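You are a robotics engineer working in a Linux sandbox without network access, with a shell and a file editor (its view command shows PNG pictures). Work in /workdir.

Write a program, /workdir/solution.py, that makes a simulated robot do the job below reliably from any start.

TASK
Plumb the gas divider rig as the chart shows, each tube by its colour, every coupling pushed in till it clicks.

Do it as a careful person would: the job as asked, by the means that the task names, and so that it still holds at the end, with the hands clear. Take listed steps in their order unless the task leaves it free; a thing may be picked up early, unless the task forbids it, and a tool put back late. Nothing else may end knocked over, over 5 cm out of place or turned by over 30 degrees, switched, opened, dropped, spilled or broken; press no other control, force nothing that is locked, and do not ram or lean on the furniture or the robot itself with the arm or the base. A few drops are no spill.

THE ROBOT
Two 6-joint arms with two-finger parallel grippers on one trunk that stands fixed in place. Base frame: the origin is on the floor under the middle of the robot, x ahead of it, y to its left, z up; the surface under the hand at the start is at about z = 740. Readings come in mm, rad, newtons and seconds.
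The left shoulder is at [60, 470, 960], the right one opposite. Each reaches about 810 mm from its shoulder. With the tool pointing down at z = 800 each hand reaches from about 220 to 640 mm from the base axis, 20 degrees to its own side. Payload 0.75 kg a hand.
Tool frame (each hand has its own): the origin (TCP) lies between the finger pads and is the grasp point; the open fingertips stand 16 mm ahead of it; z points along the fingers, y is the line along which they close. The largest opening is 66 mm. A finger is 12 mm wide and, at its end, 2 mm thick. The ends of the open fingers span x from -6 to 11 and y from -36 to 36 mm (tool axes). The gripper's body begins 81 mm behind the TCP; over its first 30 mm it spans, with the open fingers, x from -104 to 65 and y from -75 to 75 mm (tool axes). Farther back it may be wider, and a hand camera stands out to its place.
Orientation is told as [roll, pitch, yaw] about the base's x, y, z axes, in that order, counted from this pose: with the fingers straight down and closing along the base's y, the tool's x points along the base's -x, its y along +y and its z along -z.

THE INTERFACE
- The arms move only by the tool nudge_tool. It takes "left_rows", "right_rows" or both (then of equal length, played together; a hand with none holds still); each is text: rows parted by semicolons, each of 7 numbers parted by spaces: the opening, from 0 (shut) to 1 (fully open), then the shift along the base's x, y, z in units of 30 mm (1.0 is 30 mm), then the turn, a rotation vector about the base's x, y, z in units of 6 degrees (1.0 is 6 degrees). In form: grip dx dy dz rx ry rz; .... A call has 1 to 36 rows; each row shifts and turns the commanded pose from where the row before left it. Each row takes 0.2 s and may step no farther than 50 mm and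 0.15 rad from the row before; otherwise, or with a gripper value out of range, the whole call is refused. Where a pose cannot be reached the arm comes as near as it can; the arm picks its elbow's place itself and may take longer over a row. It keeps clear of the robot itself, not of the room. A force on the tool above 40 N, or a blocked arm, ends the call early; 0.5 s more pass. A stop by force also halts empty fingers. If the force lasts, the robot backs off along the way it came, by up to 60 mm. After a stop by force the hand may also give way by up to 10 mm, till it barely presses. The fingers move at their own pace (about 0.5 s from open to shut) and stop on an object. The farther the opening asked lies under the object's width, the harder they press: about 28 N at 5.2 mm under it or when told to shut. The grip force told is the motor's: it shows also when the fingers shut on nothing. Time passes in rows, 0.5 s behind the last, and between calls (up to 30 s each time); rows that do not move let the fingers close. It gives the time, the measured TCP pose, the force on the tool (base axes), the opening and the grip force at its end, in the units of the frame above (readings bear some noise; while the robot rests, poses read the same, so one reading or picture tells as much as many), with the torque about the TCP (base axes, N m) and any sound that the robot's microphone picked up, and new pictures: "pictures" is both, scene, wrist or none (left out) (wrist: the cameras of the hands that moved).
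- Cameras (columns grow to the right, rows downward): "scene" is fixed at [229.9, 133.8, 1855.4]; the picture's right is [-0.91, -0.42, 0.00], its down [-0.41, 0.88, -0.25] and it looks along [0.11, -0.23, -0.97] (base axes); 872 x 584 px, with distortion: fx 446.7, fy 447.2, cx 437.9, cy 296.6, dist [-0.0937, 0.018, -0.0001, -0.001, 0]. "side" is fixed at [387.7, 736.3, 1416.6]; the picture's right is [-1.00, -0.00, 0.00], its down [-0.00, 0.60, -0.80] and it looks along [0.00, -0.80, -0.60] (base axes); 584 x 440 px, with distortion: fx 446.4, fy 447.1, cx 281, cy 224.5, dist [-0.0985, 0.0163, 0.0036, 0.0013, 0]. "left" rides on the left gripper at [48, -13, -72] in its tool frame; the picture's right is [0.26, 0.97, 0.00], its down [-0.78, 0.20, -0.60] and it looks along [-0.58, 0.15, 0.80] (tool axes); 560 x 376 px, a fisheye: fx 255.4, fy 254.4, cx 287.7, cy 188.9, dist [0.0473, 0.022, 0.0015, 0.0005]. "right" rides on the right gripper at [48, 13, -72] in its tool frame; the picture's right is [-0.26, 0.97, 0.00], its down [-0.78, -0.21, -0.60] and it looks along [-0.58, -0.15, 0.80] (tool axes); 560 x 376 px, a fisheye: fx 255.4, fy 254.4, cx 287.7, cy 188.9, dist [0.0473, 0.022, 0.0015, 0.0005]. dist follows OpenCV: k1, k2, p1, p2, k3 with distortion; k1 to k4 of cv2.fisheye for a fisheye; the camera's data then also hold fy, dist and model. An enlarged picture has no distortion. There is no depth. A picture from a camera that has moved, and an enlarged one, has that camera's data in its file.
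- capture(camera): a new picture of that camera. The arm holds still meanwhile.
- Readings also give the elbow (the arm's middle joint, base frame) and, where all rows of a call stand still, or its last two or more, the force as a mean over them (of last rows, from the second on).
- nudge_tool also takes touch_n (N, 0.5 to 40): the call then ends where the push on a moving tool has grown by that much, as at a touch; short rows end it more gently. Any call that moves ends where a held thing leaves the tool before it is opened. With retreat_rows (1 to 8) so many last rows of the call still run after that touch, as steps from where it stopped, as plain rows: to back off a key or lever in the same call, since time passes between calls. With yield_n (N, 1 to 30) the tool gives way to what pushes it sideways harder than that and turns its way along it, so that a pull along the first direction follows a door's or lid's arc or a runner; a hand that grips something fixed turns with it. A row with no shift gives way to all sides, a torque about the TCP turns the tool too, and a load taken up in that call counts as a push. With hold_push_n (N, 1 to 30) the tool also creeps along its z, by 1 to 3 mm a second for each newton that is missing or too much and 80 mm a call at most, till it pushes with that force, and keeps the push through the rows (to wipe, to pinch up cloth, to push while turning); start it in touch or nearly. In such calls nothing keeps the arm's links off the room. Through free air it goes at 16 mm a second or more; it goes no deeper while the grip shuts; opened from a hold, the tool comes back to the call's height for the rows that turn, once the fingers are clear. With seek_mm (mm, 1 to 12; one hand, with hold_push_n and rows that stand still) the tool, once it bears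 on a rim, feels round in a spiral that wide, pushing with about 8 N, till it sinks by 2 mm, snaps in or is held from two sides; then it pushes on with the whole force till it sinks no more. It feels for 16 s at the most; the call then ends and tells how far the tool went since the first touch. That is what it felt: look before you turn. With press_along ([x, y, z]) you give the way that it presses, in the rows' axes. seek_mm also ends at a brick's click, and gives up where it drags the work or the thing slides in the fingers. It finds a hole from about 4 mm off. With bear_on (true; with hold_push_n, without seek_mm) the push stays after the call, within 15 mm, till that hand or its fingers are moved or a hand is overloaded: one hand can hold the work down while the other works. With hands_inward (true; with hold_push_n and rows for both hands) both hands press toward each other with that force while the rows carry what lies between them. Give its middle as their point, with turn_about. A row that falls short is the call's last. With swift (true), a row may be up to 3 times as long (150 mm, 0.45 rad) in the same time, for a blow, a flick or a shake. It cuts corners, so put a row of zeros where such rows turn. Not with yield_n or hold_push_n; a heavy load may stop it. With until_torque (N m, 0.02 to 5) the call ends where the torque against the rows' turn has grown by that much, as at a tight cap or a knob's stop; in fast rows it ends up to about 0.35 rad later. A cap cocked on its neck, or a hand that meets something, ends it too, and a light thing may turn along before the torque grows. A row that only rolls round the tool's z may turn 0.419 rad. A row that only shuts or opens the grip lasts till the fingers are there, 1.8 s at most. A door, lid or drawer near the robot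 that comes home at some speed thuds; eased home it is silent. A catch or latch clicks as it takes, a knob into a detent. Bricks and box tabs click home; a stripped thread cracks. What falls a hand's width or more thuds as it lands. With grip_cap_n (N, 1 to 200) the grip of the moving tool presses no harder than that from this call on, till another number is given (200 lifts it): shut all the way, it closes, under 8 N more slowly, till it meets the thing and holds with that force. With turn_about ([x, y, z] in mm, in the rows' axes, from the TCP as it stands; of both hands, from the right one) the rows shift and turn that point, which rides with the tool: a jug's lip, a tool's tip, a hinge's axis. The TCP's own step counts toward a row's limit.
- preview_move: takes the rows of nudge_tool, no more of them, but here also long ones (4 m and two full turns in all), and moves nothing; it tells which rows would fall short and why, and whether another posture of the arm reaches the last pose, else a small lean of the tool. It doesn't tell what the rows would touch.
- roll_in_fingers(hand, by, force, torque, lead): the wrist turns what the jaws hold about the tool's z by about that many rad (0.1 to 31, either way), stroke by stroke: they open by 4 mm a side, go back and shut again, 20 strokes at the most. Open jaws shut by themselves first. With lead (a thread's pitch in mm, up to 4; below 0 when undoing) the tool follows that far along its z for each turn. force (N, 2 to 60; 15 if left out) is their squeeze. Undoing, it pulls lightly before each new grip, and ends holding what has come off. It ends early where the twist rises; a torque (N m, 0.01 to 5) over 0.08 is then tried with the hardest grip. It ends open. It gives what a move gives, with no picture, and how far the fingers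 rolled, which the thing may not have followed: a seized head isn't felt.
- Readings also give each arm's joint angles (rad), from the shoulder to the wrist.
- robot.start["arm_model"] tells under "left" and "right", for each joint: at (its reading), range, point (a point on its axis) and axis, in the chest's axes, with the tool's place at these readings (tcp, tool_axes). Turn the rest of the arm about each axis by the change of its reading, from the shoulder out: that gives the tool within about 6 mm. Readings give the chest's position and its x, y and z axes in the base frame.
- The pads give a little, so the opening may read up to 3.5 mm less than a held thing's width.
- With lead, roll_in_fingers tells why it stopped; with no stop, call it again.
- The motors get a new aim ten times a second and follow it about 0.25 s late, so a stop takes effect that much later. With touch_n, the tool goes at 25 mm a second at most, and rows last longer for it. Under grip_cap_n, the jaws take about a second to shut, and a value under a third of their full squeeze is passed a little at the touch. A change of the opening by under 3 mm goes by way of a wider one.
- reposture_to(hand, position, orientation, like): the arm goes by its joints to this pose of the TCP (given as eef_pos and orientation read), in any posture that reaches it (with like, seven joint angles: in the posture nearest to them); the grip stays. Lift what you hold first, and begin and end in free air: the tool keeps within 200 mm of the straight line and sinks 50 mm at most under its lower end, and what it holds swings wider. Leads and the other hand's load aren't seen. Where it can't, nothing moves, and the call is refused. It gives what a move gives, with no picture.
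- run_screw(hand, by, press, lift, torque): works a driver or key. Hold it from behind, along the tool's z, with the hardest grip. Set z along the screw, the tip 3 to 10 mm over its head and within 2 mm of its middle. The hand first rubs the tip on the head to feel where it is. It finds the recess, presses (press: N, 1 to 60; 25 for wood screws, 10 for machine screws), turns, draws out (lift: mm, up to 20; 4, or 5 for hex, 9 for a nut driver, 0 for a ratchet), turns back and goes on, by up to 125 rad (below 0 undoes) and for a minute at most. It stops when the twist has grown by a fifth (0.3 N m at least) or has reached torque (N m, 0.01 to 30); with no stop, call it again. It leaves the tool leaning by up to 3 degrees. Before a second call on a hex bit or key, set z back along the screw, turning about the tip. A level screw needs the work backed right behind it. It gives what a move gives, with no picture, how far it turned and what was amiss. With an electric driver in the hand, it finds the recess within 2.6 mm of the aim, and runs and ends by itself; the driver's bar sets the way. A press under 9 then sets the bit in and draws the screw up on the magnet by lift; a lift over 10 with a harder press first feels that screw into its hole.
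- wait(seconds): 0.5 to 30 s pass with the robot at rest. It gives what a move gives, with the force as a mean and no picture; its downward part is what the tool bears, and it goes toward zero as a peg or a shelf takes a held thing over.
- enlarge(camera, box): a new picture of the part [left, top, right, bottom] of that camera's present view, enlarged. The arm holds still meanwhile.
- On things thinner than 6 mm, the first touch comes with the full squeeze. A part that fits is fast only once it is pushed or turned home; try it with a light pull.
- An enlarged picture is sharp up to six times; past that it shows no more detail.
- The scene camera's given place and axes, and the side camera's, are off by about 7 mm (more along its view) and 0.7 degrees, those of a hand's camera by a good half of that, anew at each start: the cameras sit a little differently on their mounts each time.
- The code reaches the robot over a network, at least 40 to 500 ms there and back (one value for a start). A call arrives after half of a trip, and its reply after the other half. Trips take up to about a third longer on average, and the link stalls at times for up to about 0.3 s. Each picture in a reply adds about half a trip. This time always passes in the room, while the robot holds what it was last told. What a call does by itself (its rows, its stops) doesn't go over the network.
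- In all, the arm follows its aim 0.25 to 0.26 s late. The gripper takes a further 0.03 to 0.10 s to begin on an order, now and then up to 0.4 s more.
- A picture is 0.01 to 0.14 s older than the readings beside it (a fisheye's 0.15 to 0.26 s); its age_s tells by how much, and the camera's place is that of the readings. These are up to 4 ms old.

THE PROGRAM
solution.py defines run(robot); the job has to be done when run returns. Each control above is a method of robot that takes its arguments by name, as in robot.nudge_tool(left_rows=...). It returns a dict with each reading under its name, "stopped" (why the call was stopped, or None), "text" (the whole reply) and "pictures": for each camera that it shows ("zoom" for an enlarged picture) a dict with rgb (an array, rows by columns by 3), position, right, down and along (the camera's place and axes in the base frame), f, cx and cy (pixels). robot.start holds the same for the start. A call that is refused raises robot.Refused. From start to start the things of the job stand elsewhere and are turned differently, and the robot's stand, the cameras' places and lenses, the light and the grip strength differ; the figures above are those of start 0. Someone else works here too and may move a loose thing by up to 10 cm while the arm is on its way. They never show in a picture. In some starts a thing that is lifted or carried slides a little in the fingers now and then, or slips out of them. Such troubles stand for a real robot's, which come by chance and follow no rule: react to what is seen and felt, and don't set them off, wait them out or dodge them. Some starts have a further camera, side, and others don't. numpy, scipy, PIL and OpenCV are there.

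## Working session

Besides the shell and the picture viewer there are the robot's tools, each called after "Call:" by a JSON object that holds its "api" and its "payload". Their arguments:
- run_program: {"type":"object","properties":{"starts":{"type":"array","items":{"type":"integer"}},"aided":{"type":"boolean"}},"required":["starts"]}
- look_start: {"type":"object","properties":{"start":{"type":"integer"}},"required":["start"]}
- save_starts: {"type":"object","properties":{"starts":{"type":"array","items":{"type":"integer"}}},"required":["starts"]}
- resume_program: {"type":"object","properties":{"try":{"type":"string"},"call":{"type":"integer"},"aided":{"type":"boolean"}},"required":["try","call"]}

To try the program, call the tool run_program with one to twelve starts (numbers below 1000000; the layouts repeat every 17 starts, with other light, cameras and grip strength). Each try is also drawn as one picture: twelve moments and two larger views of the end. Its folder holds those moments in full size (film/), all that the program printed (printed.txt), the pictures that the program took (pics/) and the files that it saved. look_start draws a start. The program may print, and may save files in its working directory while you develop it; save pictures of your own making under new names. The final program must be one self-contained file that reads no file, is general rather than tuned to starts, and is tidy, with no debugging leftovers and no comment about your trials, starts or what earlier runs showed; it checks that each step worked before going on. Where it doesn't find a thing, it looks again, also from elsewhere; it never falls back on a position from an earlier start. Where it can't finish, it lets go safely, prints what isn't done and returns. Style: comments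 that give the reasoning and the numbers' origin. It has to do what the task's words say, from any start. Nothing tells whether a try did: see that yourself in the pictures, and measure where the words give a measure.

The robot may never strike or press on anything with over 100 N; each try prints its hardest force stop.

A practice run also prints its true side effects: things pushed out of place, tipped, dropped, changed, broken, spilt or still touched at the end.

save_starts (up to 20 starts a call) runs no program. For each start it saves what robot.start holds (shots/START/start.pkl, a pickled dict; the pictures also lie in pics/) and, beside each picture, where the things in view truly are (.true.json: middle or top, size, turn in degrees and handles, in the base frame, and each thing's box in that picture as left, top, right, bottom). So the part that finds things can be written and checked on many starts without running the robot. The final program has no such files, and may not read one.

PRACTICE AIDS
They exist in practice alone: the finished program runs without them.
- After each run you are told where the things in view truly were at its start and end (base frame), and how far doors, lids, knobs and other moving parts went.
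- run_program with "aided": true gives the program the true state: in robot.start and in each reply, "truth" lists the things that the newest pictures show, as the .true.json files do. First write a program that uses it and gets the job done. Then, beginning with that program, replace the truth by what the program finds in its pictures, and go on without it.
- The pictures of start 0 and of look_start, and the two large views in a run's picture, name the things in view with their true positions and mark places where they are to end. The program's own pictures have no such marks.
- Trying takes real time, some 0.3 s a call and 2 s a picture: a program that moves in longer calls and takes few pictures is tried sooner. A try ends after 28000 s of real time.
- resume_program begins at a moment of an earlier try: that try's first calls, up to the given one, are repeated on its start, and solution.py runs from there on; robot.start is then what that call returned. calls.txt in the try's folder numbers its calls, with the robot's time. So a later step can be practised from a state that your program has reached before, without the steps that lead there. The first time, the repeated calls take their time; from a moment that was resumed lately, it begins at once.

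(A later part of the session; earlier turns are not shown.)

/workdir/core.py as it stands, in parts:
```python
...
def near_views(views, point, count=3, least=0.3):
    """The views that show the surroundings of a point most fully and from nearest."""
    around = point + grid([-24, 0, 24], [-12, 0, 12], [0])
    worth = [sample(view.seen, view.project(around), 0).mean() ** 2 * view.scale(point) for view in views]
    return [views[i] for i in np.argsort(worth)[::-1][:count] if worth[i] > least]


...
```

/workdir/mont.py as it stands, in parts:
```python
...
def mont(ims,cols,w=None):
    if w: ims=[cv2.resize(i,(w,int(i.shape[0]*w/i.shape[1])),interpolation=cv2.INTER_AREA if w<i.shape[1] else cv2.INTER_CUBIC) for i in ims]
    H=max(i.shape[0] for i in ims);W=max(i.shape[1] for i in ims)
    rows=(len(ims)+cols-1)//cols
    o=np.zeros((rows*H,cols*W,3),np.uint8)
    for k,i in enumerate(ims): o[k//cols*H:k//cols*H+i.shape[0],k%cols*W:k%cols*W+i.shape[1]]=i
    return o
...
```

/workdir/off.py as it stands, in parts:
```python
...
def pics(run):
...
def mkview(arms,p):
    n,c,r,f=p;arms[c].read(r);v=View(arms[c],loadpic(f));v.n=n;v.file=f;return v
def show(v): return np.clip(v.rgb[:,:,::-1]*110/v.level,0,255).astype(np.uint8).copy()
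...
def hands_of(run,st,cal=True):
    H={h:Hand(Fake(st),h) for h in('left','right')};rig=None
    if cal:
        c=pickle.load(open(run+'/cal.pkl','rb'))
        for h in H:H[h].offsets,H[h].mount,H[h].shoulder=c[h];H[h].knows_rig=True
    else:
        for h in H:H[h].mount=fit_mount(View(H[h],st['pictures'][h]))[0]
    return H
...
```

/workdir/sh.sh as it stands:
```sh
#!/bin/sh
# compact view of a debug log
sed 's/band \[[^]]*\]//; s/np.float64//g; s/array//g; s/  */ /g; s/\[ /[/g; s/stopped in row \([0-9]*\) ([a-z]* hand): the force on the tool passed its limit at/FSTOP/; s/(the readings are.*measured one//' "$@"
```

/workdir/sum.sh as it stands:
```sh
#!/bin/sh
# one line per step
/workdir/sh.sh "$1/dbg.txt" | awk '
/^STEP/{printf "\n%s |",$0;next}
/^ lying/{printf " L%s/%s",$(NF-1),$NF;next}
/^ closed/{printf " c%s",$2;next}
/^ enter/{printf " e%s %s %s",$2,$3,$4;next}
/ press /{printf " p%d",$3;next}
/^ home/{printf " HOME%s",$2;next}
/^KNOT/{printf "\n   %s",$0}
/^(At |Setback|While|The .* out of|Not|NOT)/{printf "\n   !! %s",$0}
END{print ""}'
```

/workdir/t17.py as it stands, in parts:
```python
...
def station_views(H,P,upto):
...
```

```bash
cd /workdir && cp core.py solution.py && (python3 t17.py runs/015_start35 2>&1 | cut -c1-150 | head -5 & python3 t17.py runs/015_start30 2>&1 | cut -c1-150| head -5 ; wait)
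```

```text
STEP 26 blue [ -54. -446. 7.] 11 -> 5 right [30. 0.] 0 0.01 -2 [15. 15 || now 8 10 [] blue 5 Move right [ -14. -412.   40.] 5.2 1.2
STEP 51 red [-186. -126. 7.] 22 -> 0 left [25. 0.] 0 0.02 -2 [15. 15.] || now 8 10 [] red 0 Move left [-14.   0.  40.] 4.9 1.1
STEP 76 yellow [ -77. -209. 7.] -9 -> 1 left [30. 0.] 0 0.0 -2 [15. 15 || now 8 10 [] yellow 1 Move left [-14. -74.  40.] 4.3 1.0
STEP 103 yellow [ -90. -288. 7.] -20 -> 2 left [40. 0.] 0 0.06 -2 [15. || now 8 10 [] yellow 2 Move left [ -14. -184.   40.] 5.5 0.9
STEP 129 green [ -57. -610. 7.] -29 -> 6 right [35. 0.] 0 0.02 -2 [15. || now 8 10 [] green 6 Move right [ -14. -480.   40.] 3.2 0.6
STEP 26 green [ -81. -738. 7.] 11 -> 7 park [ -90. -712. 7.] -20 right || now 8 10 [] yellow 1 Move left [-14. -74.  40.] 6.3 1.0
STEP 43 purple [-112. -591. 7.] 9 -> 9 right [35. 0.] -20 0.58 -2 [15. || now 8 10 [] yellow 1 Move left [-14. -74.  40.] 6.6 1.0
STEP 73 purple [-125. -513. 7.] 33 -> 8 park [-130. -592. 7.] 20 right || now 8 10 [] yellow 1 Move left [-14. -74.  40.] 6.0 0.9
STEP 92 yellow [-157. -205. 7.] 15 -> 1 left [30. 0.] 0 0.0 -2 [15. 15 || now 8 10 [] yellow 1 Move left [-14. -74.  40.] 4.4 0.5
STEP 119 red [-165. 5. 7.] 23 -> 0 left [30. 0.] 0 0.0 -2 [15. 15.] -1 || now 8 10 [] red 0 Move left [-14.   0.  40.] 4.9 0.8
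```

Call:
{"api": "run_program", "payload": {"starts": [36,37,38,39,40,41,44,45,48,49,50,51]}}

```text
start 36: the program ran to its end; ended at 1024 s after 544 calls; force stops 14, the hardest at 40 N; side effects: none; picture: runs/020_start36/film.png
truly, at the start (base frame, mm): yellow tube middle [350.0, 64.0, 743.0]; yellow coupling middle [490.0, 63.0, 747.0], turned -107.0 degrees; yellow coupling middle [467.0, -13.0, 747.0], turned -107.0 degrees; red tube middle [338.0, 251.0, 743.0]; red coupling middle [477.0, 234.0, 747.0], turned -114.0 degrees; red coupling middle [445.0, 161.0, 747.0], turned -114.0 degrees; blue tube middle [334.0, -115.0, 743.0]; blue coupling middle [470.0, -85.0, 747.0], turned -94.0 degrees; blue coupling middle [464.0, -165.0, 747.0], turned -94.0 degrees; green tube middle [276.0, -397.0, 743.0]; green coupling middle [410.0, -359.0, 747.0], turned -91.0 degrees; green coupling middle [409.0, -439.0, 747.0], turned -91.0 degrees; purple tube middle [353.0, -290.0, 744.0]; purple coupling middle [484.0, -289.0, 747.0], turned -96.0 degrees; purple coupling middle [476.0, -369.0, 747.0], turned -96.0 degrees
truly, at the end (base frame, mm): yellow tube middle [422.0, 148.0, 756.0]; yellow coupling middle [553.0, 208.0, 780.0], turned -90.0 degrees; yellow coupling middle [553.0, 98.0, 780.0], turned -90.0 degrees; red tube middle [450.0, 112.0, 762.0]; red coupling middle [553.0, 282.0, 780.0], turned -90.0 degrees; red coupling middle [552.0, -62.0, 780.0], turned -90.0 degrees; blue tube middle [423.0, -41.0, 757.0]; blue coupling middle [553.0, 32.0, 780.0], turned -90.0 degrees; blue coupling middle [553.0, -130.0, 780.0], turned -90.0 degrees; green tube middle [425.0, -269.0, 759.0]; green coupling middle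 [553.0, -198.0, 780.0], turned -90.0 degrees; green coupling middle [553.0, -292.0, 780.0], turned -90.0 degrees; purple tube middle [423.0, -396.0, 761.0]; purple coupling middle [552.0, -358.0, 780.0], turned -90.0 degrees; purple coupling middle [553.0, -470.0, 780.0], turned -90.0 degrees; peg board middle [428.0, 780.0, 750.0], turned -90.0 degrees
10 plugged; setbacks 3

start 37: the program ran to its end; ended at 788 s after 364 calls; force stops 1, the hardest at 40 N; side effects: none; picture: runs/020_start37/film.png
truly, at the start (base frame, mm): yellow tube middle [355.0, -82.0, 743.0]; yellow coupling middle [459.0, 11.0, 747.0], turned -65.0 degrees; yellow coupling middle [493.0, -61.0, 747.0], turned -65.0 degrees; red tube middle [361.0, 257.0, 743.0]; red coupling middle [497.0, 225.0, 747.0], turned -120.0 degrees; red coupling middle [457.0, 156.0, 747.0], turned -120.0 degrees; blue tube middle [306.0, -228.0, 743.0]; blue coupling middle [419.0, -146.0, 747.0], turned -70.0 degrees; blue coupling middle [445.0, -222.0, 747.0], turned -72.0 degrees; green tube middle [346.0, -469.0, 743.0]; green coupling middle [482.0, -500.0, 747.0], turned -120.0 degrees; green coupling middle [442.0, -570.0, 747.0], turned -120.0 degrees; purple tube middle [291.0, -335.0, 744.0]; purple coupling middle [414.0, -268.0, 747.0], turned -76.0 degrees; purple coupling middle [430.0, -347.0, 747.0], turned -80.0 degrees
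truly, at the end (base frame, mm): yellow tube middle [422.0, 96.0, 756.0]; yellow coupling middle [553.0, 158.0, 780.0], turned -90.0 degrees; yellow coupling middle [553.0, 48.0, 780.0], turned -90.0 degrees; red tube middle [451.0, 63.0, 761.0]; red coupling middle [552.0, 232.0, 780.0], turned -90.0 degrees; red coupling middle [552.0, -112.0, 780.0], turned -89.0 degrees; blue tube middle [423.0, -103.0, 757.0]; blue coupling middle [553.0, -18.0, 780.0], turned -90.0 degrees; blue coupling middle [553.0, -180.0, 780.0], turned -90.0 degrees; green tube middle [421.0, -297.0, 758.0]; green coupling middle [553.0, -248.0, 780.0], turned -90.0 degrees; green coupling middle [553.0, -342.0, 780.0], turned -90.0 degrees; purple tube middle [421.0, -469.0, 759.0]; purple coupling middle [552.0, -408.0, 780.0], turned -91.0 degrees; purple coupling middle [553.0, -520.0, 780.0], turned -90.0 degrees
10 plugged; setbacks 0

start 38: the program ran to its end; ended at 746 s after 344 calls; force stops 0; side effects: none; picture: runs/020_start38/film.png
truly, at the start (base frame, mm): yellow tube middle [274.0, 126.0, 743.0]; yellow coupling middle [394.0, 197.0, 747.0], turned -76.0 degrees; yellow coupling middle [413.0, 120.0, 747.0], turned -76.0 degrees; red tube middle [324.0, 291.0, 743.0]; red coupling middle [435.0, 376.0, 747.0], turned -69.0 degrees; red coupling middle [464.0, 301.0, 747.0], turned -69.0 degrees; blue tube middle [289.0, 82.0, 744.0]; blue coupling middle [433.0, 48.0, 747.0], turned -122.0 degrees; blue coupling middle [375.0, -16.0, 747.0], turned -112.0 degrees; green tube middle [302.0, -274.0, 743.0]; green coupling middle [442.0, -287.0, 747.0], turned -112.0 degrees; green coupling middle [411.0, -361.0, 747.0], turned -112.0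 degrees; purple tube middle [358.0, -129.0, 743.0]; purple coupling middle [492.0, -166.0, 747.0], turned -122.0 degrees; purple coupling middle [450.0, -234.0, 747.0], turned -122.0 degrees
truly, at the end (base frame, mm): yellow tube middle [376.0, 230.0, 755.0]; yellow coupling middle [503.0, 308.0, 780.0], turned -90.0 degrees; yellow coupling middle [503.0, 198.0, 780.0], turned -90.0 degrees; red tube middle [400.0, 212.0, 761.0]; red coupling middle [503.0, 382.0, 780.0], turned -90.0 degrees; red coupling middle [503.0, 38.0, 779.0], turned -90.0 degrees; blue tube middle [379.0, 74.0, 756.0]; blue coupling middle [503.0, 132.0, 779.0], turned -90.0 degrees; blue coupling middle [503.0, -30.0, 780.0], turned -90.0 degrees; green tube middle [378.0, -174.0, 756.0]; green coupling middle [503.0, -98.0, 780.0], turned -90.0 degrees; green coupling middle [503.0, -192.0, 780.0], turned -90.0 degrees; purple tube middle [372.0, -307.0, 757.0]; purple coupling middle [503.0, -258.0, 780.0], turned -90.0 degrees; purple coupling middle [503.0, -370.0, 780.0], turned -90.0 degrees
10 plugged; setbacks 0

start 39: the program ran to its end; ended at 685 s after 339 calls; force stops 2, the hardest at 40 N; side effects: none; picture: runs/020_start39/film.png
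truly, at the start (base frame, mm): yellow tube middle [305.0, 54.0, 743.0]; yellow coupling middle [426.0, 124.0, 747.0], turned -77.0 degrees; yellow coupling middle [444.0, 46.0, 747.0], turned -77.0 degrees; red tube middle [360.0, 257.0, 743.0]; red coupling middle [467.0, 347.0, 747.0], turned -67.0 degrees; red coupling middle [499.0, 273.0, 747.0], turned -67.0 degrees; blue tube middle [306.0, -77.0, 743.0]; blue coupling middle [432.0, -15.0, 747.0], turned -80.0 degrees; blue coupling middle [445.0, -94.0, 747.0], turned -80.0 degrees; green tube middle [343.0, -384.0, 743.0]; green coupling middle [460.0, -308.0, 747.0], turned -74.0 degrees; green coupling middle [483.0, -385.0, 747.0], turned -74.0 degrees; purple tube middle [381.0, -220.0, 743.0]; purple coupling middle [511.0, -170.0, 747.0], turned -86.0 degrees; purple coupling middle [517.0, -250.0, 747.0], turned -86.0 degrees
truly, at the end (base frame, mm): yellow tube middle [422.0, 206.0, 756.0]; yellow coupling middle [553.0, 258.0, 780.0], turned -91.0 degrees; yellow coupling middle [552.0, 148.0, 779.0], turned -90.0 degrees; red tube middle [450.0, 162.0, 763.0]; red coupling middle [553.0, 332.0, 780.0], turned -90.0 degrees; red coupling middle [553.0, -12.0, 780.0], turned -90.0 degrees; blue tube middle [422.0, -5.0, 756.0]; blue coupling middle [552.0, 82.0, 779.0], turned -90.0 degrees; blue coupling middle [552.0, -80.0, 779.0], turned -90.0 degrees; green tube middle [421.0, -193.0, 755.0]; green coupling middle [553.0, -148.0, 780.0], turned -90.0 degrees; green coupling middle [553.0, -242.0, 779.0], turned -90.0 degrees; purple tube middle [422.0, -355.0, 758.0]; purple coupling middle [553.0, -308.0, 780.0], turned -90.0 degrees; purple coupling middle [553.0, -420.0, 780.0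], turned -90.0 degrees; peg board middle [428.0, 830.0, 750.0], turned -90.0 degrees
10 plugged; setbacks 0

start 40: the program ran to its end; ended at 1168 s after 478 calls; force stops 1, the hardest at 40 N; side effects: none; picture: runs/020_start40/film.png
truly, at the start (base frame, mm): yellow tube middle [340.0, 7.0, 744.0]; yellow coupling middle [439.0, 106.0, 747.0], turned -61.0 degrees; yellow coupling middle [476.0, 35.0, 747.0], turned -65.0 degrees; red tube middle [374.0, 275.0, 743.0]; red coupling middle [514.0, 279.0, 747.0], turned -105.0 degrees; red coupling middle [493.0, 201.0, 747.0], turned -105.0 degrees; blue tube middle [321.0, -98.0, 744.0]; blue coupling middle [457.0, -67.0, 747.0], turned -93.0 degrees; blue coupling middle [453.0, -148.0, 747.0], turned -95.0 degrees; green tube middle [267.0, -364.0, 743.0]; green coupling middle [389.0, -298.0, 747.0], turned -80.0 degrees; green coupling middle [406.0, -374.0, 747.0], turned -78.0 degrees; purple tube middle [374.0, -232.0, 743.0]; purple coupling middle [513.0, -234.0, 747.0], turned -107.0 degrees; purple coupling middle [490.0, -310.0, 747.0], turned -108.0 degrees
truly, at the end (base frame, mm): yellow tube middle [424.0, 137.0, 757.0]; yellow coupling middle [553.0, 208.0, 780.0], turned -90.0 degrees; yellow coupling middle [552.0, 98.0, 780.0], turned -91.0 degrees; red tube middle [396.0, 278.0, 750.0]; red coupling middle [553.0, 282.0, 779.0], turned -90.0 degrees; red coupling middle [498.0, 249.0, 747.0], turned -85.0 degrees; blue tube middle [416.0, -25.0, 754.0]; blue coupling middle [526.0, 103.0, 750.0], turned -70.0 degrees; blue coupling middle [553.0, -130.0, 780.0], turned -90.0 degrees; green tube middle [423.0, -260.0, 757.0]; green coupling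 middle [553.0, -198.0, 780.0], turned -90.0 degrees; green coupling middle [553.0, -292.0, 780.0], turned -90.0 degrees; purple tube middle [421.0, -417.0, 757.0]; purple coupling middle [553.0, -358.0, 780.0], turned -90.0 degrees; purple coupling middle [553.0, -470.0, 780.0], turned -90.0 degrees; bridge tube middle [358.0, 780.0, 773.0], turned -90.0 degrees
8 plugged; setbacks 14

start 41: the program ran to its end; ended at 753 s after 347 calls; force stops 0; side effects: none; picture: runs/020_start41/film.png
truly, at the start (base frame, mm): yellow tube middle [381.0, 15.0, 743.0]; yellow coupling middle [480.0, 114.0, 747.0], turned -62.0 degrees; yellow coupling middle [518.0, 43.0, 747.0], turned -62.0 degrees; red tube middle [308.0, 143.0, 743.0]; red coupling middle [406.0, 243.0, 747.0], turned -61.0 degrees; red coupling middle [445.0, 173.0, 747.0], turned -61.0 degrees; blue tube middle [386.0, -154.0, 743.0]; blue coupling middle [471.0, -44.0, 747.0], turned -54.0 degrees; blue coupling middle [518.0, -108.0, 747.0], turned -54.0 degrees; green tube middle [302.0, -458.0, 743.0]; green coupling middle [391.0, -349.0, 747.0], turned -57.0 degrees; green coupling middle [436.0, -417.0, 747.0], turned -56.0 degrees; purple tube middle [367.0, -315.0, 743.0]; purple coupling middle [498.0, -268.0, 747.0], turned -87.0 degrees; purple coupling middle [503.0, -347.0, 747.0], turned -87.0 degrees
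truly, at the end (base frame, mm): yellow tube middle [421.0, 150.0, 756.0]; yellow coupling middle [553.0, 208.0, 780.0], turned -90.0 degrees; yellow coupling middle [553.0, 98.0, 780.0], turned -91.0 degrees; red tube middle [450.0, 111.0, 762.0]; red coupling middle [553.0, 282.0, 780.0], turned -90.0 degrees; red coupling middle [553.0, -62.0, 779.0], turned -90.0 degrees; blue tube middle [423.0, -55.0, 756.0]; blue coupling middle [552.0, 32.0, 780.0], turned -88.0 degrees; blue coupling middle [553.0, -130.0, 780.0], turned -90.0 degrees; green tube middle [421.0, -249.0, 757.0]; green coupling middle [553.0, -198.0, 780.0], turned -90.0 degrees; green coupling middle [553.0, -292.0, 780.0], turned -90.0 degrees; purple tube middle [421.0, -417.0, 759.0]; purple coupling middle [553.0, -358.0, 780.0], turned -91.0 degrees; purple coupling middle [553.0, -470.0, 780.0], turned -90.0 degrees; bridge tube middle [358.0, 780.0, 773.0], turned -90.0 degrees
10 plugged; setbacks 0

start 44: the program ran to its end; ended at 717 s after 357 calls; force stops 0; side effects: none; picture: runs/020_start44/film.png
truly, at the start (base frame, mm): yellow tube middle [342.0, 145.0, 744.0]; yellow coupling middle [481.0, 141.0, 747.0], turned -106.0 degrees; yellow coupling middle [457.0, 64.0, 747.0], turned -109.0 degrees; red tube middle [384.0, 262.0, 744.0]; red coupling middle [496.0, 345.0, 747.0], turned -70.0 degrees; red coupling middle [523.0, 270.0, 747.0], turned -70.0 degrees; blue tube middle [371.0, 32.0, 743.0]; blue coupling middle [516.0, 8.0, 747.0], turned -130.0 degrees; blue coupling middle [465.0, -53.0, 747.0], turned -130.0 degrees; green tube middle [294.0, -255.0, 744.0]; green coupling middle [433.0, -212.0, 747.0], turned -86.0 degrees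; green coupling middle [423.0, -310.0, 747.0], turned -97.0 degrees; purple tube middle [401.0, -286.0, 743.0]; purple coupling middle [530.0, -233.0, 747.0], turned -83.0 degrees; purple coupling middle [538.0, -312.0, 747.0], turned -84.0 degrees
truly, at the end (base frame, mm): yellow tube middle [478.0, 122.0, 769.0]; yellow coupling middle [552.0, 258.0, 780.0], turned -90.0 degrees; yellow coupling middle [553.0, 148.0, 780.0], turned -90.0 degrees; red tube middle [459.0, 145.0, 771.0]; red coupling middle [552.0, 331.0, 780.0], turned -88.0 degrees; red coupling middle [553.0, -12.0, 780.0], turned -91.0 degrees; blue tube middle [426.0, -17.0, 756.0]; blue coupling middle [553.0, 82.0, 780.0], turned -91.0 degrees; blue coupling middle [553.0, -80.0, 780.0], turned -90.0 degrees; green tube middle [428.0, -226.0, 758.0]; green coupling middle [553.0, -148.0, 780.0], turned -90.0 degrees; green coupling middle [552.0, -242.0, 780.0], turned -90.0 degrees; purple tube middle [421.0, -358.0, 757.0]; purple coupling middle [553.0, -308.0, 780.0], turned -90.0 degrees; purple coupling middle [553.0, -420.0, 780.0], turned -90.0 degrees; peg board middle [428.0, 830.0, 750.0], turned -90.0 degrees
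10 plugged; setbacks 0

start 45: the program ran to its end; ended at 805 s after 404 calls; force stops 1, the hardest at 40 N; side effects: none; picture: runs/020_start45/film.png
truly, at the start (base frame, mm): yellow tube middle [381.0, 88.0, 744.0]; yellow coupling middle [521.0, 127.0, 747.0], turned -99.0 degrees; yellow coupling middle [509.0, 48.0, 747.0], turned -99.0 degrees; red tube middle [291.0, 116.0, 743.0]; red coupling middle [428.0, 142.0, 747.0], turned -96.0 degrees; red coupling middle [420.0, 63.0, 747.0], turned -96.0 degrees; blue tube middle [322.0, -147.0, 744.0]; blue coupling middle [446.0, -72.0, 747.0], turned -75.0 degrees; blue coupling middle [456.0, -150.0, 747.0], turned -74.0 degrees; green tube middle [373.0, -391.0, 743.0]; green coupling middle [505.0, -436.0, 747.0], turned -126.0 degrees; green coupling middle [458.0, -501.0, 747.0], turned -126.0 degrees; purple tube middle [368.0, -257.0, 744.0]; purple coupling middle [501.0, -280.0, 747.0], turned -124.0 degrees; purple coupling middle [485.0, -316.0, 747.0], turned -99.0 degrees
truly, at the end (base frame, mm): yellow tube middle [447.0, 107.0, 762.0]; yellow coupling middle [553.0, 208.0, 780.0], turned -90.0 degrees; yellow coupling middle [553.0, 98.0, 780.0], turned -91.0 degrees; red tube middle [449.0, 107.0, 767.0]; red coupling middle [553.0, 282.0, 780.0], turned -90.0 degrees; red coupling middle [552.0, -62.0, 780.0], turned -90.0 degrees; blue tube middle [422.0, -54.0, 758.0]; blue coupling middle [553.0, 32.0, 780.0], turned -89.0 degrees; blue coupling middle [553.0, -130.0, 780.0], turned -90.0 degrees; green tube middle [421.0, -238.0, 758.0]; green coupling middle [553.0, -198.0, 780.0], turned -90.0 degrees; green coupling middle [552.0, -292.0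, 780.0], turned -90.0 degrees; purple tube middle [422.0, -427.0, 756.0]; purple coupling middle [553.0, -358.0, 779.0], turned -90.0 degrees; purple coupling middle [553.0, -470.0, 780.0], turned -90.0 degrees
10 plugged; setbacks 0

start 48: the program ran to its end; ended at 745 s after 358 calls; force stops 0; side effects: none; picture: runs/020_start48/film.png
truly, at the start (base frame, mm): yellow tube middle [331.0, -68.0, 743.0]; yellow coupling middle [412.0, 47.0, 747.0], turned -52.0 degrees; yellow coupling middle [461.0, -16.0, 747.0], turned -52.0 degrees; red tube middle [331.0, 245.0, 743.0]; red coupling middle [455.0, 309.0, 747.0], turned -79.0 degrees; red coupling middle [470.0, 230.0, 747.0], turned -79.0 degrees; blue tube middle [300.0, -155.0, 746.0]; blue coupling middle [430.0, -99.0, 747.0], turned -81.0 degrees; blue coupling middle [436.0, -178.0, 747.0], turned -87.0 degrees; green tube middle [348.0, -452.0, 743.0]; green coupling middle [454.0, -361.0, 747.0], turned -66.0 degrees; green coupling middle [487.0, -434.0, 747.0], turned -66.0 degrees; purple tube middle [312.0, -233.0, 743.0]; purple coupling middle [451.0, -236.0, 747.0], turned -108.0 degrees; purple coupling middle [427.0, -312.0, 747.0], turned -108.0 degrees
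truly, at the end (base frame, mm): yellow tube middle [423.0, 141.0, 756.0]; yellow coupling middle [552.0, 208.0, 780.0], turned -90.0 degrees; yellow coupling middle [553.0, 98.0, 780.0], turned -90.0 degrees; red tube middle [449.0, 111.0, 763.0]; red coupling middle [552.0, 282.0, 780.0], turned -90.0 degrees; red coupling middle [552.0, -62.0, 779.0], turned -90.0 degrees; blue tube middle [423.0, -54.0, 757.0]; blue coupling middle [553.0, 32.0, 780.0], turned -89.0 degrees; blue coupling middle [553.0, -130.0, 780.0], turned -90.0 degrees; green tube middle [421.0, -237.0, 758.0]; green coupling middle [553.0, -198.0, 780.0], turned -90.0 degrees; green coupling middle [553.0, -292.0, 780.0], turned -90.0 degrees; purple tube middle [421.0, -421.0, 758.0]; purple coupling middle [553.0, -358.0, 780.0], turned -90.0 degrees; purple coupling middle [553.0, -470.0, 780.0], turned -90.0 degrees; bridge tube middle [358.0, 780.0, 773.0], turned -90.0 degrees
10 plugged; setbacks 0

start 49: the program ran to its end; ended at 658 s after 339 calls; force stops 3, the hardest at 40 N; side effects: none; picture: runs/020_start49/film.png
truly, at the start (base frame, mm): yellow tube middle [287.0, 104.0, 744.0]; yellow coupling middle [440.0, 129.0, 747.0], turned -95.0 degrees; yellow coupling middle [398.0, 56.0, 747.0], turned -91.0 degrees; red tube middle [286.0, 307.0, 743.0]; red coupling middle [414.0, 363.0, 747.0], turned -83.0 degrees; red coupling middle [424.0, 283.0, 747.0], turned -83.0 degrees; blue tube middle [267.0, -10.0, 744.0]; blue coupling middle [406.0, -16.0, 747.0], turned -110.0 degrees; blue coupling middle [380.0, -93.0, 747.0], turned -111.0 degrees; green tube middle [333.0, -329.0, 743.0]; green coupling middle [466.0, -372.0, 747.0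], turned -125.0 degrees; green coupling middle [420.0, -438.0, 747.0], turned -124.0 degrees; purple tube middle [334.0, -273.0, 745.0]; purple coupling middle [460.0, -215.0, 747.0], turned -81.0 degrees; purple coupling middle [474.0, -291.0, 747.0], turned -87.0 degrees; tubing chart middle [733.0, -129.0, 931.0], turned -85.0 degrees
truly, at the end (base frame, mm): yellow tube middle [377.0, 179.0, 756.0]; yellow coupling middle [502.0, 258.0, 780.0], turned -90.0 degrees; yellow coupling middle [503.0, 148.0, 780.0], turned -90.0 degrees; red tube middle [399.0, 162.0, 762.0]; red coupling middle [502.0, 332.0, 779.0], turned -90.0 degrees; red coupling middle [502.0, -12.0, 780.0], turned -90.0 degrees; blue tube middle [378.0, 22.0, 756.0]; blue coupling middle [502.0, 82.0, 780.0], turned -90.0 degrees; blue coupling middle [503.0, -80.0, 780.0], turned -90.0 degrees; green tube middle [378.0, -226.0, 758.0]; green coupling middle [502.0, -148.0, 780.0], turned -90.0 degrees; green coupling middle [503.0, -242.0, 780.0], turned -90.0 degrees; purple tube middle [371.0, -358.0, 757.0]; purple coupling middle [503.0, -308.0, 780.0], turned -90.0 degrees; purple coupling middle [503.0, -420.0, 780.0], turned -90.0 degrees; bridge tube middle [378.0, 830.0, 773.0], turned -90.0 degrees
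10 plugged; setbacks 0

start 50: the program ran to its end; ended at 875 s after 399 calls; force stops 8, the hardest at 40 N; side effects: none; picture: runs/020_start50/film.png
truly, at the start (base frame, mm): yellow tube middle [330.0, 111.0, 743.0]; yellow coupling middle [468.0, 131.0, 747.0], turned -98.0 degrees; yellow coupling middle [456.0, 52.0, 747.0], turned -98.0 degrees; red tube middle [282.0, 353.0, 743.0]; red coupling middle [421.0, 336.0, 747.0], turned -114.0 degrees; red coupling middle [389.0, 263.0, 747.0], turned -114.0 degrees; blue tube middle [298.0, -196.0, 744.0]; blue coupling middle [423.0, -137.0, 747.0], turned -80.0 degrees; blue coupling middle [437.0, -216.0, 747.0], turned -81.0 degrees; green tube middle [305.0, -381.0, 743.0]; green coupling middle [445.0, -377.0, 747.0], turned -105.0 degrees; green coupling middle [424.0, -454.0, 747.0], turned -105.0 degrees; purple tube middle [303.0, -227.0, 743.0]; purple coupling middle [436.0, -181.0, 747.0], turned -85.0 degrees; purple coupling middle [438.0, -261.0, 747.0], turned -87.0 degrees
truly, at the end (base frame, mm): yellow tube middle [373.0, 191.0, 756.0]; yellow coupling middle [503.0, 258.0, 780.0], turned -90.0 degrees; yellow coupling middle [503.0, 148.0, 780.0], turned -90.0 degrees; red tube middle [399.0, 162.0, 763.0]; red coupling middle [502.0, 332.0, 780.0], turned -90.0 degrees; red coupling middle [502.0, -11.0, 780.0], turned -92.0 degrees; blue tube middle [384.0, 37.0, 757.0]; blue coupling middle [503.0, 82.0, 780.0], turned -90.0 degrees; blue coupling middle [503.0, -80.0, 780.0], turned -90.0 degrees; green tube middle [384.0, -244.0, 759.0]; green coupling middle [502.0, -148.0, 780.0], turned -89.0 degrees; green coupling middle [503.0, -242.0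, 780.0], turned -89.0 degrees; purple tube middle [396.0, -305.0, 759.0]; purple coupling middle [503.0, -308.0, 780.0], turned -90.0 degrees; purple coupling middle [503.0, -420.0, 780.0], turned -90.0 degrees
10 plugged; setbacks 1

start 51: the program ran to its end; ended at 595 s after 297 calls; force stops 2, the hardest at 40 N; side effects: none; picture: runs/020_start51/film.png
truly, at the start (base frame, mm): yellow tube middle [294.0, 86.0, 744.0]; yellow coupling middle [407.0, 167.0, 747.0], turned -69.0 degrees; yellow coupling middle [435.0, 91.0, 747.0], turned -74.0 degrees; red tube middle [271.0, 234.0, 743.0]; red coupling middle [393.0, 302.0, 747.0], turned -78.0 degrees; red coupling middle [410.0, 223.0, 747.0], turned -78.0 degrees; blue tube middle [328.0, -10.0, 743.0]; blue coupling middle [467.0, -3.0, 747.0], turned -102.0 degrees; blue coupling middle [448.0, -81.0, 747.0], turned -104.0 degrees; green tube middle [353.0, -384.0, 743.0]; green coupling middle [492.0, -402.0, 747.0], turned -114.0 degrees; green coupling middle [459.0, -476.0, 747.0], turned -114.0 degrees; purple tube middle [326.0, -203.0, 743.0]; purple coupling middle [450.0, -139.0, 747.0], turned -79.0 degrees; purple coupling middle [465.0, -217.0, 747.0], turned -79.0 degrees
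truly, at the end (base frame, mm): yellow tube middle [421.0, 195.0, 757.0]; yellow coupling middle [552.0, 258.0, 780.0], turned -90.0 degrees; yellow coupling middle [553.0, 148.0, 780.0], turned -90.0 degrees; red tube middle [451.0, 160.0, 761.0]; red coupling middle [553.0, 332.0, 780.0], turned -90.0 degrees; red coupling middle [553.0, -12.0, 780.0], turned -90.0 degrees; blue tube middle [423.0, -4.0, 757.0]; blue coupling middle [552.0, 82.0, 780.0], turned -91.0 degrees; blue coupling middle [553.0, -80.0, 780.0], turned -90.0 degrees; green tube middle [421.0, -200.0, 758.0]; green coupling middle [553.0, -148.0, 780.0], turned -90.0 degrees; green coupling middle [553.0, -242.0, 780.0], turned -90.0 degrees; purple tube middle [428.0, -333.0, 757.0]; purple coupling middle [553.0, -308.0, 780.0], turned -89.0 degrees; purple coupling middle [553.0, -420.0, 780.0], turned -90.0 degrees; bridge tube middle [358.0, 830.0, 773.0], turned -90.0 degrees
10 plugged; setbacks 0
```

```bash
cd /workdir; for s in 40 36 50; do echo "== $s"; ./sum.sh runs/020_start$s | grep -v KNOT | sed 's/ p10 p17 p22/ p../g; s/ 7\.\]/]/' | uniq -c | sed 's/^ *1 //' | cut -c1-190; done
```

```text
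== 40

STEP 26 blue [-115. -429.] -5 -> 5 right [30. 0.] 0 0.0 -2 [15. 15.] -1.0 | L476/1.0 c13.0 e[6.3 -0. -0.1] p.. p25
   !! At divider AIR, the right arm FSTOP 40 N  HOME[13.6
STEP 54 red [-53. -2.] -13 -> 0 left [20. 0.] 0 0.05 -2 [15. 15.] -1.0 | L488/0.97 c13.0 e[4.7 -0.1 -0.3] p.. p25 HOME[12.7
STEP 80 green [-178. -580.] 11 -> 6 right [30. 0.] 0 0.87 -7 [8.8 15. ] 3.0 | L493/1.0 c13.0 e[6.9 0. -0.4] p.. HOME[14.5
STEP 105 purple [-78. -590.] -18 -> 9 park [-110. -532. 7.] 0 right [30. 0.] 0 0.69 -2 [15. 15.] -1.0 | L508/0.99 c13.0
STEP 123 green [-158. -657.] -35 -> 7 right [30. 0.] 0 0.12 -2 [15. 15.] -1.0 | L504/0.99 c12.8 e[5.2 0. -0.7] p.. p25 HOME[14.8
STEP 151 purple [-107. -532.] 5 -> 9 right [20. 0.] 0 0.1 -2 [15. 15.] -1.0 | L530/0.99 c13.0 e[6. -0.1 -0.2] p.. HOME[13.6
STEP 178 purple [-55. -514.] -15 -> 8 right [40. 0.] 0 0.37 -2 [9.8 15. ] -1.0 | L428/0.99 c13.0 e[6.5 0. -0.1] p.. p25 HOME[14.2
STEP 208 red [-74. -79.] -15 -> 4 park [-70. -32. 7.] 0 left [15. 0.] 0 2.02 -2 [15. 15.] -1.0 | L512/1.0 c12.8
STEP 223 yellow [-127. -178.] 29 -> 1 left [30. 0.] 0 0.0 -2 [15. 15.] -1.0 | L531/0.99 c13.0 e[6. -0.2 0.1] p.. p25 HOME[12.4
STEP 250 yellow [-89. -249.] 33 -> 2 left [45. 0.] -20 0.77 -2 [15. 15.] -1.0 | L411/0.99 c13.0 e[5. 0.2 0.4] p.. HOME[12.
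STEP 277 blue [-37. -184.] 42 -> 3 park [-70. -142. 7.] 20 left [45. 0.] -20 0.53 -7 [8.8 15. ] 3.0 |
   !! Setback: the blue coupling doesn't show where it was seen
STEP 292 blue [-38. -183.] 44 -> 3 park [-70. -142. 7.] 20 left [45. 0.] -20 0.52 -7 [8.8 15. ] 3.0 |
   !! Setback: the blue coupling doesn't show where it was seen
STEP 307 blue [-38. -182.] 40 -> 3 park [-70. -142. 7.] 20 left [45. 0.] -20 0.52 -7 [8.8 15. ] 3.0 |
   !! Setback: the blue coupling doesn't show where it was seen
STEP 322 blue [-38. -183.] 46 -> 3 park [-70. -142. 7.] 20 left [45. 0.] -20 0.52 -7 [8.8 15. ] 3.0 |
   !! Setback: the blue coupling doesn't show where it was seen
STEP 337 blue [-38. -183.] 43 -> 3 park [-70. -142. 7.] 20 left [45. 0.] -20 0.52 -7 [8.8 15. ] 3.0 |
   !! Setback: the blue coupling doesn't show where it was seen
STEP 352 blue [-38. -183.] 46 -> 3 park [-70. -142. 7.] 20 left [45. 0.] -20 0.52 -7 [8.8 15. ] 3.0 |
   !! Setback: the blue coupling doesn't show where it was seen
STEP 367 blue [-38. -183.] 44 -> 3 park [-70. -142. 7.] 20 left [45. 0.] -20 0.52 -7 [8.8 15. ] 3.0 |
   !! Setback: the blue coupling doesn't show where it was seen
STEP 382 blue [-38. -183.] 45 -> 3 park [-70. -142. 7.] 20 left [45. 0.] -20 0.52 -7 [8.8 15. ] 3.0 |
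   !! Setback: the blue coupling doesn't show where it was seen
STEP 397 blue [-38. -184.] 45 -> 3 park [-70. -142. 7.] 20 left [45. 0.] -20 0.52 -7 [8.8 15. ] 3.0 |
   !! Setback: the blue coupling doesn't show where it was seen
STEP 412 blue [-38. -182.] 46 -> 3 park [-70. -142. 7.] 20 left [45. 0.] -20 0.52 -7 [8.8 15. ] 3.0 |
   !! Setback: the blue coupling doesn't show where it was seen
STEP 427 blue [-38. -183.] 44 -> 3 park [-70. -142. 7.] 20 left [45. 0.] -20 0.52 -7 [8.8 15. ] 3.0 |
   !! Setback: the blue coupling doesn't show where it was seen
STEP 442 blue [-38. -183.] 42 -> 3 park [-70. -142. 7.] 20 left [45. 0.] -20 0.52 -7 [8.8 15. ] 3.0 |
   !! Setback: the blue coupling doesn't show where it was seen
STEP 457 blue [-38. -183.] 44 -> 3 park [-70. -142. 7.] 20 left [45. 0.] -20 0.52 -7 [8.8 15. ] 3.0 |
   !! Setback: the blue coupling doesn't show where it was seen
STEP 472 blue [-38. -183.] 44 -> 3 park [-70. -142. 7.] 20 left [45. 0.] -20 0.52 -7 [8.8 15. ] 3.0 |
   !! Setback: the blue coupling doesn't show where it was seen
   !! Not done: the blue tube is not latched in scrubber OUT.
   !! Not done: the red tube is not latched in divider SPAN.
== 36

STEP 24 blue [-101. -446.] -5 -> 5 right [30. 0.] 0 0.0 -2 [15. 15.] -1.0 | L477/1.0 c12.6 e[6.4 -0.4 -0.3] p.. p25
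   !! At divider AIR, the right arm FSTOP 40 N  p.. p25 p28 p32
   !! At divider AIR, the right arm FSTOP 40 N  p-12 p-17 p-21 e[5.4 -0.1 -0.2] p.. p25
   !! At divider AIR, the right arm FSTOP 40 N  p..
   !! At divider AIR, the right arm FSTOP 40 N  p-12 p-17
   !! Setback: the blue coupling doesn't click in divider AIR
STEP 90 yellow [-77. -217.] -17 -> 1 left [30. 0.] 0 0.0 -2 [15. 15.] -1.0 | L464/1.0 c12.6 e[1.4 -0.2 -1.7] p.. p25 HOME[12.7
STEP 118 yellow [-99. -293.] -24 -> 2 left [40. 0.] 0 0.05 -2 [15. 15.] -1.0 | L355/0.99 c12.9 e[7.1 -0.1 -0. p.. HOME[13.7
STEP 145 red [-89. -46.] -22 -> 0 left [20. 0.] 0 0.16 -2 [15. 12.5] -1.0 | L456/0.99 c12.6 e[1.1 -1.2 -1.9] p.. p25
   !! At supply SPAN, the left arm FSTOP 40 N  p10 p17 HOME[12.
STEP 174 blue [-95. -366.] -5 -> 3 right [45. 0.] 0 0.51 -2 [15. 13.4] -1.0 | L337/0.97 c12.6 e[5.2 0.5 -1. p.. p25 p28 HOME[14.1
STEP 203 blue [-102. -397.] -5 -> 5 right [30. 0.] 0 0.0 -2 [15. 15.] -1.0 | L459/1.0 c12.6 e[7.9 -0.7 -1.1] p.. p25 p28
   !! At divider AIR, the right arm FSTOP 40 N  p.. p25
   !! At divider AIR, the right arm FSTOP 40 N  p-12 p-17 e[8.2 -1.1 -1.2] p.. p25
   !! At divider AIR, the right arm FSTOP 40 N  p..
   !! At divider AIR, the right arm FSTOP 40 N  p-12 p-17
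   !! Setback: the blue coupling doesn't click in divider AIR
STEP 265 red [-121. -119.] -25 -> 4 park [-170. -282. 7.] -20 left [15. 0.] 0 1.71 -2 [15. 15.] -1.0 | L511/1.0 c12.6
STEP 284 green [-155. -641.] 0 -> 6 right [30. 0.] 0 1.02 -7 [9.6 15. ] -1.0 | L453/1.0 c12.6 e[7. 0. -0.7] p.. p25 p28
   !! At divider MIX, the right arm FSTOP 40 N  p.. p25 p28 p32 HOME[25.6
STEP 319 purple [-81. -571.] -7 -> 8 park [-90. -532. 7.] 0 right [30. 0.] -10 0.58 -2 [15. 15.] -1.0 | L492/1.0 c12.9
STEP 334 green [-151. -719.] -53 -> 7 right [30. 0.] 0 0.15 -2 [15. 15.] -1.0 | L495/1.0 c12.6 e[6.2 -0.3 -0.9] p.. p25 HOME[16.4
STEP 360 purple [-89. -650.] -9 -> 9 right [20. 0.] -10 0.19 -2 [15. 15.] -1.0 | L467/1.0 c12.6 e[6.3 -1. -0.5] p.. p25
   !! At analyser feed IN, the right arm FSTOP 40 N  p.. p25 p28 p32
   !! At analyser feed IN, the right arm FSTOP 40 N  HOME[18.8
STEP 394 purple [-78. -522.] 29 -> 8 right [40. 0.] 20 1.21 -2 [15. 15.] -1.0 | L474/1.0 c12.6 e[6.5 2.1 -0.6] p.. p25 p28 p32 HOME[19.
STEP 422 red [-163. -287.] -58 -> 4 right [25. 0.] 20 2.32 -2 [15. 15.] -1.0 | L494/1.0 c12.6
   !! Setback: the red coupling has slid too far in the fingers
STEP 447 blue [-103. -398.] -11 -> 5 park [-110. -402. 7.] -20 right [15. 0.] 0 0.21 -2 [15. 15.] -1.0 | L507/0.97 c12.6
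STEP 467 blue [-107. -403.] -25 -> 5 right [30. 0.] 0 0.0 -2 [15. 15.] -1.0 | L492/1.0 c12.6 e[5.9 -0.4 -1.7] p.. p25
   !! At divider AIR, the right arm FSTOP 40 N  p.. p25 p28 HOME[25.1
STEP 503 red [-83. -342.] -51 -> 4 right [35. 0.] 20 1.2 -2 [15. 15.] -1.0 | L479/1.0 c12.6 e[6.1 -0.1 -1.1] p.. p25 p28 p32
   !! At divider SPAN, the right arm FSTOP 40 N  p.. p25 p28 HOME[23.8
== 50

STEP 26 blue [-95. -470.] 9 -> 3 park [-130. -362. 7.] 20 right [30. 0.] 0 1.22 -2 [15. 15.] -1.0 | L533/0.99 c12.9
STEP 48 blue [-130. -362.] 25 -> 3 left [45. 0.] -20 0.74 -2 [15. 15.] -1.0 | L464/1.0 c13.3 e[6.8 0. -0.3] p.. p25 HOME[13.5
STEP 80 blue [-79. -546.] -29 -> 5 right [30. 0.] 0 0.0 -2 [15. 15.] -1.0 | L512/1.0 c12.9 e[4.5 -0.1 -0. p.. p25
   !! At divider AIR, the right arm FSTOP 40 N  HOME[13.7
STEP 111 purple [-80. -593.] 2 -> 9 right [30. 0.] -10 0.23 -2 [15. 15.] -1.0 | L539/1.0 c12.9 e[4.9 0.5 -0.5] p.. p25 p28 HOME[13.9
STEP 142 purple [-81. -513.] 29 -> 8 right [40. 0.] -10 0.91 -2 [15. 15.] -1.0 | L540/1.0 c12.9 e[6.8 0.1 0.1] p.. p25 HOME[13.6
STEP 173 green [-73. -707.] -15 -> 6 right [30. 0.] -10 0.12 -2 [15. 15.] -1.0 | L485/0.99 c12.9 e[5.7 0.2 -0.3] p.. HOME[13.1
STEP 203 green [-93. -785.] -29 -> 7 right [30. 0.] -10 0.16 -2 [15. 15.] -1.0 | L525/1.0 c12.9 e[4. -0.1 -0.4] p.. p25 HOME[13.6
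STEP 232 red [-96. 7.] -22 -> 0 left [20. 0.] -20 1.52 -2 [15. 15.] -1.0 | L509/0.99
   !! Setback: the left arm FSTOP 40 N 
STEP 250 red [-128. -67.] -25 -> 4 park [-130. -52. 7.] 0 left [0. 0.] 0 0.24 -2 [15. 15.] -1.0 | L527/0.94 c12.9
STEP 267 yellow [-50. -201.] -7 -> 1 left [30. 0.] 0 0.04 -2 [15. 15.] -1.0 | L486/0.99 c12.9 e[0.9 -0.3 -2.4] p.. p25 p28 p32
   !! At supply AIR, the left arm FSTOP 40 N  p.. HOME[12.6
STEP 303 yellow [-62. -280.] -11 -> 2 left [40. 0.] 0 0.05 -2 [13.2 15. ] -1.0 | L425/0.99 c12.9 e[5.9 -0.2 0. p.. HOME[13.5
STEP 332 red [-96. 6.] -24 -> 0 left [20. 0.] -20 1.33 -2 [15. 15.] -1.0 | L501/0.99 c12.9 e[6.3 0.1 -0.4] p.. HOME[12.8
STEP 357 red [-129. -56.] -11 -> 4 left [30. 0.] 0 0.96 -2 [15. 11.3] -1.0 | L529/0.97 c12.9 e[4.2 0. -0.5] p.. p25 HOME[12.9
```

```bash
cd /workdir && cat > t22.py <<'EOF'
from t17 import *
run='runs/020_start40';st,lg,P=pics(run);H=hands_of(run,st)
ims=[cv2.imread(f) for f in sorted(glob.glob(run+'/map*.png')) if int(f[-7:-4]) in (24,223,250,277,222,249,276)]
a=mont(ims,2,700)
b=mont([show(mkview(H,p)) for p in P if p[0] in (279,278)]+[show(v) for v in near_views(station_views(H,P,277),np.array([-40,-183,7.]),1)],3,466)
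w=min(a.shape[1],b.shape[1]);cv2.imwrite('v/a.png',np.vstack([a[:,:w],b[:,:w]]))
EOF
python3 t22.py; ./sh.sh runs/020_start36/dbg.txt | awk '/^STEP 24 /,/^STEP 90/' | grep -v "seat\|spot" | sed 's/ dq \[.*\] F/ F/' | sed -n '7,52p' | cut -c1-160
```

```text
 31 right [-77.7 -412.3 74.6] err [-0.2 -0.3 -2.6] [0.1 0.2 -0.2] q [46 47 79 -34 38 74] F [-10.8 -10.7 2.1] 12.6 87.5
 32 right [-56.6 -412.8 47.1] err [-0.1 -0.8 -4.2] [-0.3 -0.1 0.1] q [44 52 75 -35 36 74] F [-11.5 -9.9 5.3] 12.6 89.1
 held [(([-5. , 1.4, 18.4]), ([23.8, -0.9]), 0.68), (([-3.9, 1.8, 16.9]), ([23.3, -0.5]), 0.69)] [-0.9 0. 15.9] 15 239
 port [0.5 2.6 0.3] 52
 34 right [-50.5 -410. 54.4] err [0.3 1.1 0.1] [0.1 0. -0.3] q [42 54 68 -22 43 61] F [-13.8 -10.8 2.3] 12.6 91.5
 held [(([-4.9, 1.5, 18.9]), ([20.9, 0.6]), 0.68), (([-5.2, 1.3, 19.5]), ([20.2, 0.5]), 0.63)] [-3. 1.8 16. ] 18 389
 port [0.6 2.5 0.9] 59
 36 right [-45. -409.9 57.7] err [-0.3 1.2 0.9] [0.2 0. 0.1] q [41 55 65 -17 46 55] F [-14.3 -11.8 2.5] 12.6 93.6
 tip [-6.3 1.3 0.9]
 37 right [-32.3 -411.5 56.5] err [-0.6 -0.4 -0.3] [0.1 0. 0. ] q [40 57 62 -17 47 53] F [-15.6 -11.5 2. ] 12.6 95.4
 enter [6.4 -0.4 -0.3]
 38 press 10.0 [1.5 -1.2 -0.3] [-0.3 -0.1 0.3] F [-17.1 -8.6 3.3] []
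 39 press 17.0 [3.1 -1.6 -1.1] [-0.1 -0.2 0.7] F [-24.8 -12.1 1.2] []
 40 press 22.0 [2.7 -1.3 -1.4] [-0.3 -0.4 0.6] F [-31.5 -14. 1.7] []
 41 press 25.0 [0.2 -0.8 -1.5] [-0.4 -0.4 0.6] F [2.1 1.5 0.3] FSTOP 40 N  []
At divider AIR, the right arm FSTOP 40 N 
 held [(([-4.8, 1.4, 19. ]), ([22.3, 1.7]), 0.62), (([-4.7, 1.4, 18.9]), ([22.4, 1.7]), 0.62)] [-4. 1.5 16.8] 15 393
 port [0.7 2.5 1. ] 40
 44 press 10.0 [0.8 -0.2 -2.8] [-0.3 0.6 -0.3] F [-7. 1.6 6.5] []
 45 press 17.0 [0.6 -0.2 -3. ] [-0.3 0.6 -0.2] F [-14.5 0.6 6.2] []
 46 press 22.0 [0.6 -0.4 -3. ] [-0.3 0.4 -0. ] F [-24.8 -5.8 6.6] []
 47 press 25.0 [0.7 -0.6 -3.1] [-0.3 0.2 -0. ] F [-20.7 0.1 5.5] []
 48 press 28.0 [0.5 -1.1 -3.2] [-0.2 0.2 0.1] F [-35.4 -12.8 4.4] []
 49 press 32.0 [-0. -1. -3.4] [-0.3 0.2 0.1] F [0.8 0.3 0.6] FSTOP 40 N  []
At divider AIR, the right arm FSTOP 40 N 
 51 press -12.0 [-0.3 -1.3 -3.6] [-0.3 0.2 0.1] F [27.3 13.7 -5.1] []
 52 press -17.0 [-7.1 -0.5 -4.6] [-0.3 1.4 -0.5] F [15.3 6.4 -0.7] []
 53 press -21.0 [-21.9 8.6 -16.2] [-0.6 3. 0.6] F [12. 12.4 -6.9] []
 55 right [-64.6 -412.7 51. ] err [-1.7 -1.5 -5.8] [-0.3 0.6 0.1] q [43 53 71 -20 42 58] F [14.9 13.2 -6.3] 12.6 115.8
 held [(([-4.8, 1.3, 18.2]), ([15.1, 1.4]), 0.6), (([-4.7, 1.4, 17.9]), ([15.4, 1.5]), 0.62)] [-3.9 1.4 16.3] 14 413
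 port [1. 2.6 1. ] 68
 57 right [-47.3 -408.4 63.6] err [1.9 2.7 6.6] [0.4 -0.8 0.1] q [40 56 61 -11 51 48] F [-15.4 -12.3 1.9] 12.6 118.1
 held [(([-4.4, 1.5, 17.5]), ([16.6, 1.7]), 0.66), (([-4.4, 1.5, 17.4]), ([16.3, 1.5]), 0.68)] [-3.8 1.4 14.9] 10 400
 port [1.2 2.3 1.3] 66
 59 right [-41.6 -410.8 57. ] err [0.2 0.7 0.3] [0.3 0. -0.1] q [40 57 60 -11 51 48] F [-4.4 -2.9 3.6] 12.6 119.8
 tip [-5.8 0.8 0.2]
 60 right [-30.4 -411.5 56.7] err [-1.6 -0. -0. ] [0. 0.3 -0.1] q [39 59 56 -11 53 46] F [-16.9 -13. 2.3] 12.6 121.8
 enter [5.4 -0.1 -0.2]
 61 press 10.0 [1.5 -0.6 -0.7] [-0. -0.1 -0.2] F [-3. 2.6 3. ] []
 62 press 17.0 [2.7 -0.8 -1.3] [-0.2 -0.4 0.2] F [-26.8 -13.1 2.1] []
 63 press 22.0 [2.7 -0.8 -1.5] [-0.3 -0.4 0.3] F [-32.4 -13.8 1.4] []
 64 press 25.0 [0.1 -0.5 -1.6] [-0.3 -0.2 0.1] F [7.9 6.2 2.3] FSTOP 40 N  []
At divider AIR, the right arm FSTOP 40 N 
 held [(([-4.5, 1.5, 17.9]), ([16.4, 1. ]), 0.62), (([-4.5, 1.5, 17.9]), ([16.3, 1. ]), 0.55)] [-3.5 1.5 16.5] 14 410
 port [1.1 2.8 1.2] 43
 67 press 10.0 [0.1 -1.1 -2. ] [-0.4 -0.1 0.4] F [-23.8 -12.3 3.8] []
```

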